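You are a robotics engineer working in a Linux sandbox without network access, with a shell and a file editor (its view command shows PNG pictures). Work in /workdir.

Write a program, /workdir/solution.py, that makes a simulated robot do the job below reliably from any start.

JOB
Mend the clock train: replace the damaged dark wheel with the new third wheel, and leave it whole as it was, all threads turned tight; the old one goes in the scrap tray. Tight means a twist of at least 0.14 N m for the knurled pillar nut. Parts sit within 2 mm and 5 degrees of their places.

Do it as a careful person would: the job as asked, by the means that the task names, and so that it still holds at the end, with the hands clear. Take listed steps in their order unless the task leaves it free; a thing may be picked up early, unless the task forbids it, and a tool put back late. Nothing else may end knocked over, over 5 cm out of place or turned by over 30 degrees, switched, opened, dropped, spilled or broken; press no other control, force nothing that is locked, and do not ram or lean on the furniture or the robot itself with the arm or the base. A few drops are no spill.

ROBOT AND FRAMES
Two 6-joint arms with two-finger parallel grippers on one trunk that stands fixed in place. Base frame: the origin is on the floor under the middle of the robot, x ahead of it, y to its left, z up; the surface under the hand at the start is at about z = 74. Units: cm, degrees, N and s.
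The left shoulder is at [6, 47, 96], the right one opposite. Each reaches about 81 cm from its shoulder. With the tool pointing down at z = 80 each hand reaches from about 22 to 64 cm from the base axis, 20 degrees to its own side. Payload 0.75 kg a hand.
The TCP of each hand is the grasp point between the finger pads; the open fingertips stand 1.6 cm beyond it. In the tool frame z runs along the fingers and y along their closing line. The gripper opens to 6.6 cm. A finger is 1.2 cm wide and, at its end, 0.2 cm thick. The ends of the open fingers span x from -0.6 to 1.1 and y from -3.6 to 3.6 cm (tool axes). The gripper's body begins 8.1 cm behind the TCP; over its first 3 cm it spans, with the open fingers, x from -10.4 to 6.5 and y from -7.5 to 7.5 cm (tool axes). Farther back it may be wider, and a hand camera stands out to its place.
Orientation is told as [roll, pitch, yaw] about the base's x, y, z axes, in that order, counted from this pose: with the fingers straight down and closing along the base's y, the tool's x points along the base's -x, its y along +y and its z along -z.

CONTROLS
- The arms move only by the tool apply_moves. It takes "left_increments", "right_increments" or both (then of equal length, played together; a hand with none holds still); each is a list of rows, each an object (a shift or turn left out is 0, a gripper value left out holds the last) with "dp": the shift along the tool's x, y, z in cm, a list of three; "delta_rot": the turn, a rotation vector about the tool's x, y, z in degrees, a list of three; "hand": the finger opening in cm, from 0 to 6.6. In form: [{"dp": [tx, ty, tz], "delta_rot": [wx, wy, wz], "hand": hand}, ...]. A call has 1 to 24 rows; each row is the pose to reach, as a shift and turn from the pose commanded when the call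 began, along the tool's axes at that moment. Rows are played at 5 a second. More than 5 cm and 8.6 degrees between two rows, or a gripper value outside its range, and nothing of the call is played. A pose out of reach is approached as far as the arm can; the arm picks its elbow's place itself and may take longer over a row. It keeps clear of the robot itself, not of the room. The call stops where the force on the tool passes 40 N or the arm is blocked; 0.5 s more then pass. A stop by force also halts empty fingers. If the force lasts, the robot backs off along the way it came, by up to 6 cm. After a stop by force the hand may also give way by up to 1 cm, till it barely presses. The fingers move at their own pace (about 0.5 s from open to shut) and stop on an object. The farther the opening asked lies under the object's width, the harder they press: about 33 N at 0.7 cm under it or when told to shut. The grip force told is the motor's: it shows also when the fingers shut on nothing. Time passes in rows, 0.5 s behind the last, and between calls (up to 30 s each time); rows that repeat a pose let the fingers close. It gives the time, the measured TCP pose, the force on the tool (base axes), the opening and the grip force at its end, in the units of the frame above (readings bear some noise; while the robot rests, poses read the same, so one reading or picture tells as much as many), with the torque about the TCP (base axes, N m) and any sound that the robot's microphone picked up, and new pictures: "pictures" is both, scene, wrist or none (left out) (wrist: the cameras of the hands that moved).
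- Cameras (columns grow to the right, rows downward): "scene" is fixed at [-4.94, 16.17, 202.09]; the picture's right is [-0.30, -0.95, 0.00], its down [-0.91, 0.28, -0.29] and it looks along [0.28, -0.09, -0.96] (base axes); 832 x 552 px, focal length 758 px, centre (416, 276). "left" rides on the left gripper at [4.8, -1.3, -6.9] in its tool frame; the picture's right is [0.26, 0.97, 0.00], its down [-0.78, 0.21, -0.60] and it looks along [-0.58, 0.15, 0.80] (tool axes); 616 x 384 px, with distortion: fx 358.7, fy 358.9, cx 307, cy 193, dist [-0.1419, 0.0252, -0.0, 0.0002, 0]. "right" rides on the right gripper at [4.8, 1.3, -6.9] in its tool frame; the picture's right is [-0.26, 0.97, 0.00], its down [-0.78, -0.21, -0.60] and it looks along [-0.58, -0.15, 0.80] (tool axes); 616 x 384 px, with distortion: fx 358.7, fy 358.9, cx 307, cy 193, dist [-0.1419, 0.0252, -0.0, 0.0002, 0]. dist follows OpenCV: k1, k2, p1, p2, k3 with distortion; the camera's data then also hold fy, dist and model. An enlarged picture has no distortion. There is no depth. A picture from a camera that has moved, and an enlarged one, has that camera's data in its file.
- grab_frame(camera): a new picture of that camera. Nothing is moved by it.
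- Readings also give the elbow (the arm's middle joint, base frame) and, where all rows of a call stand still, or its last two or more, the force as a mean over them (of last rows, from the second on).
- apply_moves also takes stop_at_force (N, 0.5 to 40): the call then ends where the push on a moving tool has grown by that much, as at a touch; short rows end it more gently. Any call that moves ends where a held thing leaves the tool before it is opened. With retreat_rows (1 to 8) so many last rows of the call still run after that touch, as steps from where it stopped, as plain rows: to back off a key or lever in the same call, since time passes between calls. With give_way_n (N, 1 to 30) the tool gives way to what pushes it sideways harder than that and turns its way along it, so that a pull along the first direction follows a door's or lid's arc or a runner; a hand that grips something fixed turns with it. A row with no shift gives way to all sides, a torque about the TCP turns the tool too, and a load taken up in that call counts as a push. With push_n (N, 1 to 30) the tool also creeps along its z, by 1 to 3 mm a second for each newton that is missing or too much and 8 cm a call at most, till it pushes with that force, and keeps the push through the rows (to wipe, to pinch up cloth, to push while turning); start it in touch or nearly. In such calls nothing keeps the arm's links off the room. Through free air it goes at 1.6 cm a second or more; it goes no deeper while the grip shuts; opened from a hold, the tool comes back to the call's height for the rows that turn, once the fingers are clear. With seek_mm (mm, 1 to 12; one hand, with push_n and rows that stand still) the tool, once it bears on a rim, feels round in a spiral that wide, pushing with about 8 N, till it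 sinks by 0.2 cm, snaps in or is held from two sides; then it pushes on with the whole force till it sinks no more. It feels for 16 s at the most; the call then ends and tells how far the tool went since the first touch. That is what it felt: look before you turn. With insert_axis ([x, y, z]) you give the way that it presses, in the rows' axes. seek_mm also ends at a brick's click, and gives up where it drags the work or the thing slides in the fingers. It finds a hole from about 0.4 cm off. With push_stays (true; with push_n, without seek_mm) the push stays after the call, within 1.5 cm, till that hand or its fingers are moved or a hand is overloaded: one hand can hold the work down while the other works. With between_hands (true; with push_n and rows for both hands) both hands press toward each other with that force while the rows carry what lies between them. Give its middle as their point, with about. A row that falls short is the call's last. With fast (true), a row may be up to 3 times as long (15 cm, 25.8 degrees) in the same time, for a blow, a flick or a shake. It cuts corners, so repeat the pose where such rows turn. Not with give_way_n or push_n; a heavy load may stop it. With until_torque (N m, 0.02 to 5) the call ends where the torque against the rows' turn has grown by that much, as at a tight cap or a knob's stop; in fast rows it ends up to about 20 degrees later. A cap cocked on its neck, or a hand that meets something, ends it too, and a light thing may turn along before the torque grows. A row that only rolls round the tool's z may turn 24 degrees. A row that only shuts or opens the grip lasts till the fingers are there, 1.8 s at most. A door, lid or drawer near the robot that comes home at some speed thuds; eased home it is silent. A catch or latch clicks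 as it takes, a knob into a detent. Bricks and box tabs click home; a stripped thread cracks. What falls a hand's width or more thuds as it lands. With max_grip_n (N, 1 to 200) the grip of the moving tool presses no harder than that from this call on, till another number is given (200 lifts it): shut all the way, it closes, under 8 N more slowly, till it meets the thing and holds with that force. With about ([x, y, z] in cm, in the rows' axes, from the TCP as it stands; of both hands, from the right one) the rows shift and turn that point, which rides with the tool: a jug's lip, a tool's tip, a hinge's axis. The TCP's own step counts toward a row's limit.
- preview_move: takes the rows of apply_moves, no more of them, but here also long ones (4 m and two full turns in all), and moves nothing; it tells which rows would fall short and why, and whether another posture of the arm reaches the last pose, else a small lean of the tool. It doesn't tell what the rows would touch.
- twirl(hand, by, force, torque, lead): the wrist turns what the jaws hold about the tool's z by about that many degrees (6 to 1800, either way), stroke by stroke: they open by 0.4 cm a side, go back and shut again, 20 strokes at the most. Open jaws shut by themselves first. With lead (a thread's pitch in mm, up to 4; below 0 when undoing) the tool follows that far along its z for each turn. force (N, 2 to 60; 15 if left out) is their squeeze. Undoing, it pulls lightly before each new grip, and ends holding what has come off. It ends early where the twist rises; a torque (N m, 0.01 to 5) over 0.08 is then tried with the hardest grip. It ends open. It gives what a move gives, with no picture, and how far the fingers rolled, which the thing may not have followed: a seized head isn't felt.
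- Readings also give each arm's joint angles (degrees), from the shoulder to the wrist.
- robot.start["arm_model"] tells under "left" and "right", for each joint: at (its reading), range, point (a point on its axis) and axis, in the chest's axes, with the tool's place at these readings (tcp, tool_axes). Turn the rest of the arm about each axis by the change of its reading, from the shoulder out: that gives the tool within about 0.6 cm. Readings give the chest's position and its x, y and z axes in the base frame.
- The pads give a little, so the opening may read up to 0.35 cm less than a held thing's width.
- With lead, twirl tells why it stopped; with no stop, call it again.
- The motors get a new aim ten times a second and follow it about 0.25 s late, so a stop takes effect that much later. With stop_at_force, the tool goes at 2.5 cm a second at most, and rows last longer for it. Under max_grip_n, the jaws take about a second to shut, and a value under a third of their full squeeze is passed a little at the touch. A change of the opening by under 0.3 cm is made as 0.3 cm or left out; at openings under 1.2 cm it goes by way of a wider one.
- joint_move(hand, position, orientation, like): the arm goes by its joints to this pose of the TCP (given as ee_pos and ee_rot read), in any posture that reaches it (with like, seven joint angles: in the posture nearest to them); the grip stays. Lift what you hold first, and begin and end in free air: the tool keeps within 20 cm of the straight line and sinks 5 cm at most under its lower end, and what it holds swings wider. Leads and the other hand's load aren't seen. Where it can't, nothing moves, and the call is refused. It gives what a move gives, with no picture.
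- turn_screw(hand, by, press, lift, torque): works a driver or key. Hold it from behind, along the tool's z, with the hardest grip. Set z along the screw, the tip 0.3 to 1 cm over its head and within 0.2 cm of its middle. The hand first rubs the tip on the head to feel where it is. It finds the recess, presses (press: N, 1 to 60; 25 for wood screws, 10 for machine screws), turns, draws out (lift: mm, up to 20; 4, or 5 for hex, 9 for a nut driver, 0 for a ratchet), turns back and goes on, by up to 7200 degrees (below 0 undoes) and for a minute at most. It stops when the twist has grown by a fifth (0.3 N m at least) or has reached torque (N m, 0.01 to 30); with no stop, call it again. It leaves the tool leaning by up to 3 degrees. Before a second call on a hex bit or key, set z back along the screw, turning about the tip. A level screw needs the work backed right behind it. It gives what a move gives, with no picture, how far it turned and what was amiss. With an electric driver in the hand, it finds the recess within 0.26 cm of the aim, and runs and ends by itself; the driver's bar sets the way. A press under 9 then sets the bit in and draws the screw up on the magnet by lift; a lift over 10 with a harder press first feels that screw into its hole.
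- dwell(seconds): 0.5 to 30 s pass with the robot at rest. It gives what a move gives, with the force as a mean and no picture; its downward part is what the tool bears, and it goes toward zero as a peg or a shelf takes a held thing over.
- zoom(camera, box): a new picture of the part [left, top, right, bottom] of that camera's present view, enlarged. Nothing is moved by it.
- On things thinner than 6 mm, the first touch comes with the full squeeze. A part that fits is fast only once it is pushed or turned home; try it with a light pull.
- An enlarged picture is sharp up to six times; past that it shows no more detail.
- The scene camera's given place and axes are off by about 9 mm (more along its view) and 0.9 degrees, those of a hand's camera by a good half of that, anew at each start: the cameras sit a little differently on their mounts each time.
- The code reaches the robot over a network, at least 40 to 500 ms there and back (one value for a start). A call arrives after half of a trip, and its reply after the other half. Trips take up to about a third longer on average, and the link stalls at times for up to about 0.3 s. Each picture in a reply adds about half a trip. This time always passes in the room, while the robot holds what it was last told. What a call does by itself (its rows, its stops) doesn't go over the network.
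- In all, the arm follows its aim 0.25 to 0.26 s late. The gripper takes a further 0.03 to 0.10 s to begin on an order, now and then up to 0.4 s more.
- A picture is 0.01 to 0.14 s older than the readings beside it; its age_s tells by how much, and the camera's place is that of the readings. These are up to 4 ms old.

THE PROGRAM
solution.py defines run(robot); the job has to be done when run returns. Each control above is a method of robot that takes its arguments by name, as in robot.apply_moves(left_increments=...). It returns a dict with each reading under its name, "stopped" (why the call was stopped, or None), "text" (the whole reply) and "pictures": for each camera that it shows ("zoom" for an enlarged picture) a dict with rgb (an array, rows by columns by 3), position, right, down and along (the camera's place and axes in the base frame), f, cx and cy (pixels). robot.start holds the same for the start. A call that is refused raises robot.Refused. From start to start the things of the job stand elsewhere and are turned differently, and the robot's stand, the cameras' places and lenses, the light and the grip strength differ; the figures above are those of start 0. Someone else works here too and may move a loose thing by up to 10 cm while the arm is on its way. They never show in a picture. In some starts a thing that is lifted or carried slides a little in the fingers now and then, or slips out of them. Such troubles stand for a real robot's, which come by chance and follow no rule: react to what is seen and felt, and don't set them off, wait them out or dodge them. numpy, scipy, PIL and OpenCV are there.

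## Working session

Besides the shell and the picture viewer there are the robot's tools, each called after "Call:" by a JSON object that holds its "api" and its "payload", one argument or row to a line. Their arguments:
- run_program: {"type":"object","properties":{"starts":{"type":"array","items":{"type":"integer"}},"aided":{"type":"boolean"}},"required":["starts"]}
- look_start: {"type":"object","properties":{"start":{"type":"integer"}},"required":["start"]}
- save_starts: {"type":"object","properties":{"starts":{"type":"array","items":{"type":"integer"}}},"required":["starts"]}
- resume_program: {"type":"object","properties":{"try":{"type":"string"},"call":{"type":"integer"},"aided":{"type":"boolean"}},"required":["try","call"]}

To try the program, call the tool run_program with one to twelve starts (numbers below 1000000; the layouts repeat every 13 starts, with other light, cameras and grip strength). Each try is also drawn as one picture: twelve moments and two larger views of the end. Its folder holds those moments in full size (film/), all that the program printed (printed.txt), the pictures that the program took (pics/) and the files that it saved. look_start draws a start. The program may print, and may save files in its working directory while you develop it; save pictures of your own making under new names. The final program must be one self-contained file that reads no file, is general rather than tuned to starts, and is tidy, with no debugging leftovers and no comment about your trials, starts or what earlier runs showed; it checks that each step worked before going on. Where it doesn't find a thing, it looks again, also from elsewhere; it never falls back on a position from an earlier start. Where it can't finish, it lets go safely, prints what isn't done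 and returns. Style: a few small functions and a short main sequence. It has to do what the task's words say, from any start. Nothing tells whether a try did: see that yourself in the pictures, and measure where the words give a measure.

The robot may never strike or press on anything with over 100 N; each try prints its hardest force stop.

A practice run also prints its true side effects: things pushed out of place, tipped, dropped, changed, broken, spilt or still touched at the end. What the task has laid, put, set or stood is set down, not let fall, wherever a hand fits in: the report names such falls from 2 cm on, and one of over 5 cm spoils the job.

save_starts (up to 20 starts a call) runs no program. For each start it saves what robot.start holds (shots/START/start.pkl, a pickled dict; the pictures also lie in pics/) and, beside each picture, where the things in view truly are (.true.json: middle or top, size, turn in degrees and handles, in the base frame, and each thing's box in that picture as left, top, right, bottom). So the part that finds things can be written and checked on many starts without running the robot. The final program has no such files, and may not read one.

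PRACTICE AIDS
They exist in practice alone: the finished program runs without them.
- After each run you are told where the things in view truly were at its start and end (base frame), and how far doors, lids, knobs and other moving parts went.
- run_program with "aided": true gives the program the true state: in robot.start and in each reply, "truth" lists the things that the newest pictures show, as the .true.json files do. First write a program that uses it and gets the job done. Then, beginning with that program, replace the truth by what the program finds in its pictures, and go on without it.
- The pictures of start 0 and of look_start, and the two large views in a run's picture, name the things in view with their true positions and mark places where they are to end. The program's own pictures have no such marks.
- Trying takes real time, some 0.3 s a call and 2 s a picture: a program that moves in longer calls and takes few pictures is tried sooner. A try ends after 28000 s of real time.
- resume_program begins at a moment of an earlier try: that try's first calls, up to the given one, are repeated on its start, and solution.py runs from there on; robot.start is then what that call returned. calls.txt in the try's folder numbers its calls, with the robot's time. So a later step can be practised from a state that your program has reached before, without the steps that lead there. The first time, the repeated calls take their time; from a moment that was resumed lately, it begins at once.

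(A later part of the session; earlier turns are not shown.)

```bash
cd /workdir && ls && ls dev && wc -l src/*.py
```

```text
dev
pics
runs
shots
solution.py
src
src_old
start0
an1.py
an2.py
ba1.pkl
ba1.py
base0.py
btest.py
build.py
cams5.pkl
count.txt
drop.py
env.py
f13.sh
fake.py
fing1.py
fing2.py
fing3.py
kin0.py
kin1.py
lag.py
mock.py
mont.py
mov1.py
ntest.py
plays.py
plot.py
rect.py
rolls.py
slips.py
sub.py
sum.py
t1.py
t10.py
t11.py
t12.py
t13.py
t2.py
t3.py
t4.py
t5.py
t6.py
t7.py
t8.py
t9.py
t_common.py
wset.py
wtest.py
wtest2.py
  108 src/10_geom.py
  305 src/20_vision.py
  118 src/30_shapes.py
  346 src/40_hand.py
  287 src/50_bench.py
  193 src/60_workshop.py
  153 src/70_plan.py
  378 src/80_steps.py
   81 src/90_main.py
 1969 total
```

```bash
cd /workdir && cat src/80_steps.py
```

```text
# ---------------------------------------------------------------- taking and laying down

def find_near(shop, hand, part, hover):
    """The pose of a loose part as a hand sees it from behind its pose over it, else from either side; or None."""
    place, gap, relief = part.middle(part.pose), part.opening + 2.5, shop.relief(part)
    back = shifted(hover, hover[:3, 2] * [-1, -1, 0] * part.step_back)
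    sides = [swung(shifted(hover, -3 * hover[:3, 2]), place, UP * yaw) for yaw in (25, -25)]
    for pose in [back if relief.allows(hand, back, gap) else hover] + [pose for pose in sides if relief.allows(hand, pose, gap)]:
        shop.travel(hand, pose, gap)
        seen = shop.spot(hand.unhidden(shop.look(hand)), part, place, 4)
        if seen is not None:
            return seen
    return None


def approach(shop, hand, part, grasp):
    """Brings the open fingers over a part and looks; gives the grasp as it then is, or None to plan anew."""
    planned = part.pose @ grasp
    hover = shifted(planned, UP * HOVER)
    if part.fitted:
        shop.come_over(hand, part, hover, part.opening)
        shop.look(hand)
        return grasp
    seen = find_near(shop, hand, part, hover)
    part.pose = shop.search(part) if seen is None else seen
    grasp = min((spun(spin) @ grasp for spin in part.spins), key=lambda g: np.abs(difference(part.pose @ g, planned)).sum())
    miss = difference(part.pose @ grasp, planned)
    near = seen is not None and np.linalg.norm(miss[:3]) < 3 and np.linalg.norm(miss[3:]) < 20
    return grasp if near and shop.relief(part, -.25).workable(hand, part.pose @ grasp, part, HOVER) else None


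def close_on(hand, part, grasp):
    """Lowers the fingers round a part and shuts them; tells whether they have it."""
    goal = shifted(part.pose @ grasp, -UP * part.dig * part.fitted)
    hand.line(shifted(goal, UP * 2.5), speed=2, gap=part.opening)
    hand.line(goal, speed=1, free=False)
    hand.settle(goal, across=.12, height=.1, tries=3)
    if part.dig and not part.fitted:
        hand.line(shifted(goal, -UP * part.dig), speed=.2, free=False)
    hand.grip(0)
    if abs(hand.gap - part.width + .07) > .25:
        hand.grip(part.opening)
        hand.line(shifted(goal, UP * HOVER))
        return False
    hand.seize(part, grasp)
    return True


def take(shop, hand, part, grasp):
    """Lifts a part just clear of its place; tells whether the hand has it."""
    grasp = approach(shop, hand, part, grasp)
    if grasp is None or not close_on(hand, part, grasp):
        return False
    if part.fitted and isinstance(part, Nut):
        unscrew(shop, hand, part)
    else:
        hand.line(shifted(hand.pose, UP * 1.5), speed=.5)
    if part.fitted and isinstance(part, Wheel):
        shop.lift(hand, part.lift - 1.5)
    part.fitted = False
    return True


def sink(hand, goal, heights, push=3.):
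    """Goes down toward a pose, height by height, till the tool bears on something; tells whether it did."""
    hand.line(shifted(goal, UP * heights[0]), speed=1, free=False)
    unloaded = hand.force[2]
    for height in heights[1:]:
        hand.line(shifted(goal, UP * height), speed=.3, free=False)
        if hand.force[2] - unloaded > push:
            return True
    return False


def let_go(shop, hand, part, pose, gap):
    part.pose, hand.part = pose, None
    hand.relax()
    hand.grip(gap)
    shop.lift(hand, HOVER)


def place_is_free(shop, view, part, pose):
    """Whether a view shows the tray, or bare mat, where a part is to lie."""
    place, tray = part.middle(pose), shop.tray
    if tray.holds(place):
        return refine(shop.masked(view, tray), tray.shape, tray.pose, tray.pose, [.3] * 3 + [1] * 3).support > .75
    return view.share(carry(spun(bearing(pose[:3, 0]), (*place[:2], TABLE)), part.footprint), 'mat') > .85


def lay(shop, hand, holds):
    """Sets the held part down on the mat, for one of the holds to take it again; without any, in the tray."""
    part = hand.part
    for last_try in (False, False, True):
        pose, grasp = last_move(shop, hand, holds)
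        shop.travel(hand, shifted(pose @ grasp, UP * HOVER))
        if place_is_free(shop, hand.unhidden(shop.look(hand)), part, pose) or last_try:
            break
        shop.review([shop.tray] + shop.loose_parts())
    sink(hand, pose @ grasp, np.r_[.7, .15:-.9:-.25])
    let_go(shop, hand, part, shop.grounded(part, pose, UP), max(part.opening, 3))
    seen = shop.spot(hand.unhidden(shop.look(hand)), part, part.middle(part.pose), 4)
    part.pose = part.pose if seen is None else seen


def drag(shop, part, hand, touch, way):
    """Draws a part along the table, with the shut fingertips on its top."""
    seen = find_near(shop, hand, part, shifted(touch, UP * HOVER))
    if seen is not None:
        part.pose, touch = seen, shifted(touch, (part.middle(seen) - part.middle(part.pose)) * [1, 1, 0])
    shop.travel(hand, shifted(touch, UP * HOVER), 0)
    hand.line(shifted(touch, UP * 1.5), speed=1.5)
    hand.settle(shifted(touch, UP * 1.2), across=.12)
    if sink(hand, touch, np.r_[1.2:-1.3:-.25], 4):
        pressing = hand.aim - hand.lag.mean(0)
        path = hand.straight(hand.pose_at(pressing), shifted(hand.pose_at(pressing), way), pressing) or []
        hand.follow([pressing] + path, speed=.4, free=False)
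    part.pose = shifted(part.pose, carry(hand.pose - touch, FINGERTIP) * [1, 1, 0])
    shop.lift(hand, HOVER)
    shop.review([part])


def make_room(shop, part):
    """Draws a part that lies too tight to be gripped into the open, or else moves the nearest nut out of its way."""
    move = None if isinstance(part, Wheel) else drag_move(shop, part)
    if move:
        return drag(shop, part, *move)
    outline = carry(part.pose, part.footprint)
    nuts = [(np.linalg.norm(outline - nut.middle(nut.pose), axis=1).min(), nut) for nut in shop.loose_parts()
            if isinstance(nut, Nut) and not isinstance(part, Nut)]
    distance, nut = min(nuts, key=lambda each: each[0], default=(np.inf, None))
    if distance > 6:
        raise Failed(f'the {part.name} lies out of reach')
    return bring(shop, nut, fitting_holds(shop, nut))


def bring(shop, part, next_holds):
    """Lays a part on the mat so that one of the next holds can take it; without any, in the tray."""
    for _ in range(6):
        move = first_move(shop, part, (fitting_holds if part.fitted else all_holds)(shop, part), next_holds)
        if move is None and part.fitted:
            raise Failed(f'there is no place to lay the {part.name}')
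        if move is None:
            make_room(shop, part)
        elif take(shop, move[0], part, move[1]):
            hand, grasp, pose = move
            shop.travel(hand, shifted(pose @ grasp, UP * HOVER))
            hand.gauge(shop.look(hand))
            return lay(shop, hand, next_holds)
    raise Failed(f'the {part.name} could not be picked up')


def fetch(shop, part):
    """Takes a loose part in a hold in which it can be fitted, if need be after laying it elsewhere; gives the hand."""
    holds = fitting_holds(shop, part)
    for _ in range(7):
        options = (option for spare in SPARES[1:] for option in grasps(shop.relief(part, spare), part, part.pose, holds, part.spins))
        hold, grasp = next(options, (None, None))
        if hold is None:
            bring(shop, part, holds)
        elif take(shop, hold[1], part, grasp):
            shop.lift(hold[1], HOVER - 1.5)
            hold[1].gauge(shop.look(hold[1]))
            return hold[1]
    raise Failed(f'the {part.name} could not be picked up')


# ---------------------------------------------------------------- fitting

PECKS = [(0, 0), (0, 0), (.12, 0), (-.12, 0), (0, .12), (0, -.12), (.22, .1), (-.22, -.1), (.22, -.1), (-.22, .1)]


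def line_up(shop, hand, seat, across):
    """Brings the held part just over a seat, after a last look; gives the tool's pose with the part on it."""
    part = hand.part
    hand.line(shifted(seat, UP * (part.entry + .7)) @ inverse(hand.hold), speed=1.5)
    hand.gauge(shop.look(hand))
    goal = seat @ inverse(hand.hold)
    hand.settle(shifted(goal, UP * (part.entry + .45)), hand.hold[:3, 3], across, height=.2, twist=part.twist)
    return goal


def peck(shop, hand, seat):
    """Sinks the held part toward a seat; gives how high over the seat it comes to bear."""
    sink(hand, line_up(shop, hand, seat, .05), np.arange(hand.part.entry + .2, -.25, -.22), 4)
    return (hand.pose @ hand.hold - seat)[2, 3]


def find_holes(shop, hand, seat):
    """Lowers the held wheel or bridge, here and there, till it goes in; tells whether it did.

    The camera tells little of how far off the part is. The first touch beside the hole makes up for that.
    """
    part = hand.part
    ways = np.array([heading(yaw_of(hand.pose) + quarter) for quarter in (0, 90)])
    for count, offset in enumerate(PECKS):
        rise = peck(shop, hand, shifted(seat, offset @ ways))
        if rise < .3:
            return True
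        if count == 0 and abs(rise - part.entry) < .35:
            sight_line = hand.pose[:3, :3] @ (hand.hold - hand.mount)[:3, 3]
            seat = shifted(seat, sight_line * (rise - part.entry) / sight_line[2])
        hand.line(shifted(hand.pose, UP * (part.entry + .5 - rise)), speed=.5, free=False)
    return False


def find_stud(shop, hand, seat):
    """Feels the held nut onto its stud; tells whether it seems to sit there. The arm yields outward as it presses."""
    nut, inward = hand.part, unit((hand.chain.shoulder - seat[:3, 3]) * [1, 1, 0])
    goal = line_up(shop, hand, shifted(seat, .15 * inward), .08)
    hand.line(shifted(goal, UP * (nut.entry + .1)), speed=.3, free=False)
    hand.play([hand.aim] * 2, push_n=5, seek_mm=4, insert_axis=(-hand.reading[2, :3]).tolist())
    miss = (hand.pose @ hand.hold - seat)[:3, 3]
    return np.linalg.norm(miss[:2]) < .55 and -.35 < miss[2] < nut.entry


def insert(shop, hand):
    """Lowers the held part till it is in its hole or on its studs, and keeps hold of it; tells whether it went in."""
    part = hand.part
    goal = next(seat_poses(shop.relief(part, -.25), hand, part, hand.hold), (None, None))[1]
    if goal is None:
        return False
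    seat, aside = goal @ hand.hold, part.sidestep * shop.movement.pose[:3, 0]
    shop.come_over(hand, part, shifted(goal, aside + UP * part.lift))
    hand.gauge(shop.look(hand))
    hand.line(shifted(seat, aside + UP * (part.entry + 1.2)) @ inverse(hand.hold), speed=1.5)
    if (find_stud if isinstance(part, Nut) else find_holes)(shop, hand, seat):
        return True
    shop.lift(hand, part.lift - (hand.pose @ hand.hold - seat)[2, 3])
    return False


def fit(shop, part):
    """Fetches a loose part and puts it in its place; a nut is turned tight."""
    for _ in range(3):
        hand = fetch(shop, part)
        if insert(shop, hand) and (not isinstance(part, Nut) or screw_on(shop, hand, part)):
            let_go(shop, hand, part, part.seat, part.opening)
            part.fitted = True
            return
        lay(shop, hand, fitting_holds(shop, part))
    raise Failed(f'the {part.name} does not go into its place')


# ---------------------------------------------------------------- threads

class Wrench:
    """A hand that turns a nut on its stud, stroke by stroke."""
    EASY_GRIP = 1.7

    def __init__(self, shop, hand, nut):
        self.shop, self.hand, self.nut, self.misses = shop, hand, nut, 0
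        self.lean = min(nut.leans, key=lambda lean: abs(lean - angle(hand.pose[:3, 2], -UP)))
        self.ends = sweep(shop.relief(nut), hand, nut, self.lean)
        hand.part, nut.fitted, nut.undone = None, True, np.clip(nut.undone, 0, nut.TURNS)

    @property
    def spin(self):
        return self.ends[0] + (yaw_of(inverse(self.nut.seat) @ self.hand.pose) - self.ends[0] + 15) % 360 - 15

    def pose(self, spin):
        return self.nut.seated @ self.nut.grasp(spin, self.lean)

    def offset(self):
        """How far the pads are off their place on the nut, in the tool's frame."""
        return carry(inverse(self.pose(self.spin)) @ self.hand.pose, FINGERTIP) - FINGERTIP

    def grips(self):
        return abs(self.hand.gap - self.nut.width) < .4

    def swing(self, start, by, climb, gap, pace=None, **options):
        """Sets the fingers to a gap, then turns a pose round the stud as it climbs; tells whether it got there."""
        hand, path = self.hand, [self.hand.joints]
        for share in np.linspace(0, 1, int(abs(by) / (pace or (12 if self.lean else 23))) + 2)[1:]:
            pose = shifted(swung(start, self.nut.seat[:3, 3], UP * by * share), UP * climb * share)
            path.append(hand.joints_for(pose, path[-1]))
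            if path[-1] is None:
                raise Failed(f'the {self.nut.name} is out of reach')
        aims = hand.aims_along(path, 1.5)
        return hand.play([hand.aim] + aims + aims[-1:], gap, fast=True, **options)

    def set_on(self, spin):
        self.hand.settle(self.pose(spin), across=.2, height=.2, twist=3, tries=4)
        if np.linalg.norm(self.offset()) > .45:
            self.start_over()

    def start_over(self):
        """Lifts the fingers clear of a nut that they have missed, looks, and lowers them round it again."""
        self.misses += 1
        if self.misses > 2:
            raise Lost(f'the fingers get no hold on the {self.nut.name}')
        hand, spin = self.hand, np.clip(self.spin, *self.ends)
        hand.line(shifted(hand.pose, UP * 2), speed=1, free=False)
        hand.line(shifted(self.pose(spin), UP * 2.2), speed=1, free=False, gap=self.nut.opening)
        self.shop.look(hand)
        hand.line(self.pose(spin), speed=1, free=False)
        self.set_on(spin)

    def go_back(self, spin):
        """Swings the open fingers to a spin."""
        self.swing(self.pose(self.spin), spin - self.spin, 0, self.nut.opening)
        self.set_on(spin)

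    def stroke(self, spin, gap=0, press=0., **options):
        """Grips the nut and turns it to a spin, following its thread; tells whether it got there.

        The pads may roll off a nut that resists. They are then set round it again.
        """
        hand, nut, first = self.hand, self.nut, self.spin
        start = shifted(self.pose(first) @ frame(position=self.offset() * [1, 0, 1]), -UP * press)
        done = self.swing(start, spin - first, (spin - first) / 360 * nut.PITCH, gap, **options)
        if not self.grips():
            self.start_over()
            return False
        self.misses, nut.undone = 0, nut.undone + (self.spin - first) / 360
        hand.feel(FINGERTIP, nut.middle(nut.seated))
        return done

    def comes_off(self):
        """Pulls at the nut, if it is gripped. If that lifts it off its stud, it is in the hand from then on."""
        hand, nut, start = self.hand, self.nut, self.hand.pose
        for pull in (.8, 1.4, 2) if self.grips() else ():
            hand.line(shifted(start, UP * pull), speed=.7, free=False)
            risen = carry(hand.pose - start, FINGERTIP)[2]
            if not self.grips():
                self.start_over()
                return False
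            if hand.force[2] < -9:
                break
            if risen > .5:
                nut.fitted, nut.undone, nut.pose = False, nut.TURNS, shifted(nut.seated, UP * risen)
                hand.seize(nut, nut.grasp(self.spin, self.lean))
                return True
        hand.line(start, free=False)
        return False

    def run_down(self):
        """Turns the nut down with an easy grip till it meets the bridge."""
        for _ in range(int(10 * 360 / np.ptp(self.ends))):
            self.go_back(self.ends[1])
            free = self.stroke(self.ends[0], self.EASY_GRIP, until_torque=.1)
            if self.nut.undone < (-1.5 if free else .5):
                return

    def tighten(self, twist):
        """Turns on slowly with the full grip; tells whether the twist came up so far before the pads slipped."""
        self.go_back(min(self.spin + 40, self.ends[1]))
        return not self.stroke(self.spin - 40, pace=2.5, until_torque=twist) and self.grips()


def unscrew(shop, hand, nut):
    """Undoes the gripped nut till a pull lifts it off its stud, and keeps hold of it."""
    wrench = Wrench(shop, hand, nut)
    hand.feel(FINGERTIP, nut.middle(nut.seated))
    if wrench.ends[1] - wrench.spin > 120:
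        wrench.stroke(wrench.spin + 80)
    for _ in range(int(13 * 360 / np.ptp(wrench.ends))):
        wrench.stroke(wrench.ends[1])
        if nut.undone > nut.TURNS - .1 and wrench.comes_off():
            return
        wrench.go_back(wrench.ends[0])
    raise Failed(f'the {nut.name} does not come off')


def screw_on(shop, hand, nut):
    """Turns the nut, which rests on its stud, down and tight. If its thread does not take, it stays in the hand."""
    wrench = Wrench(shop, hand, nut)
    wrench.stroke(min(wrench.spin + 40, wrench.ends[1]), press=.2)
    wrench.stroke(wrench.ends[0], press=.2)
    if wrench.comes_off():
        return False
    for twist in [np.clip(.009 * hand.squeeze, .17, .24)] + [.15] * 4:
        wrench.run_down()
        if wrench.tighten(twist):
            return True
    print(f'The {nut.name} is turned as far as the pads hold, but its twist is not confirmed.')
    return True
```

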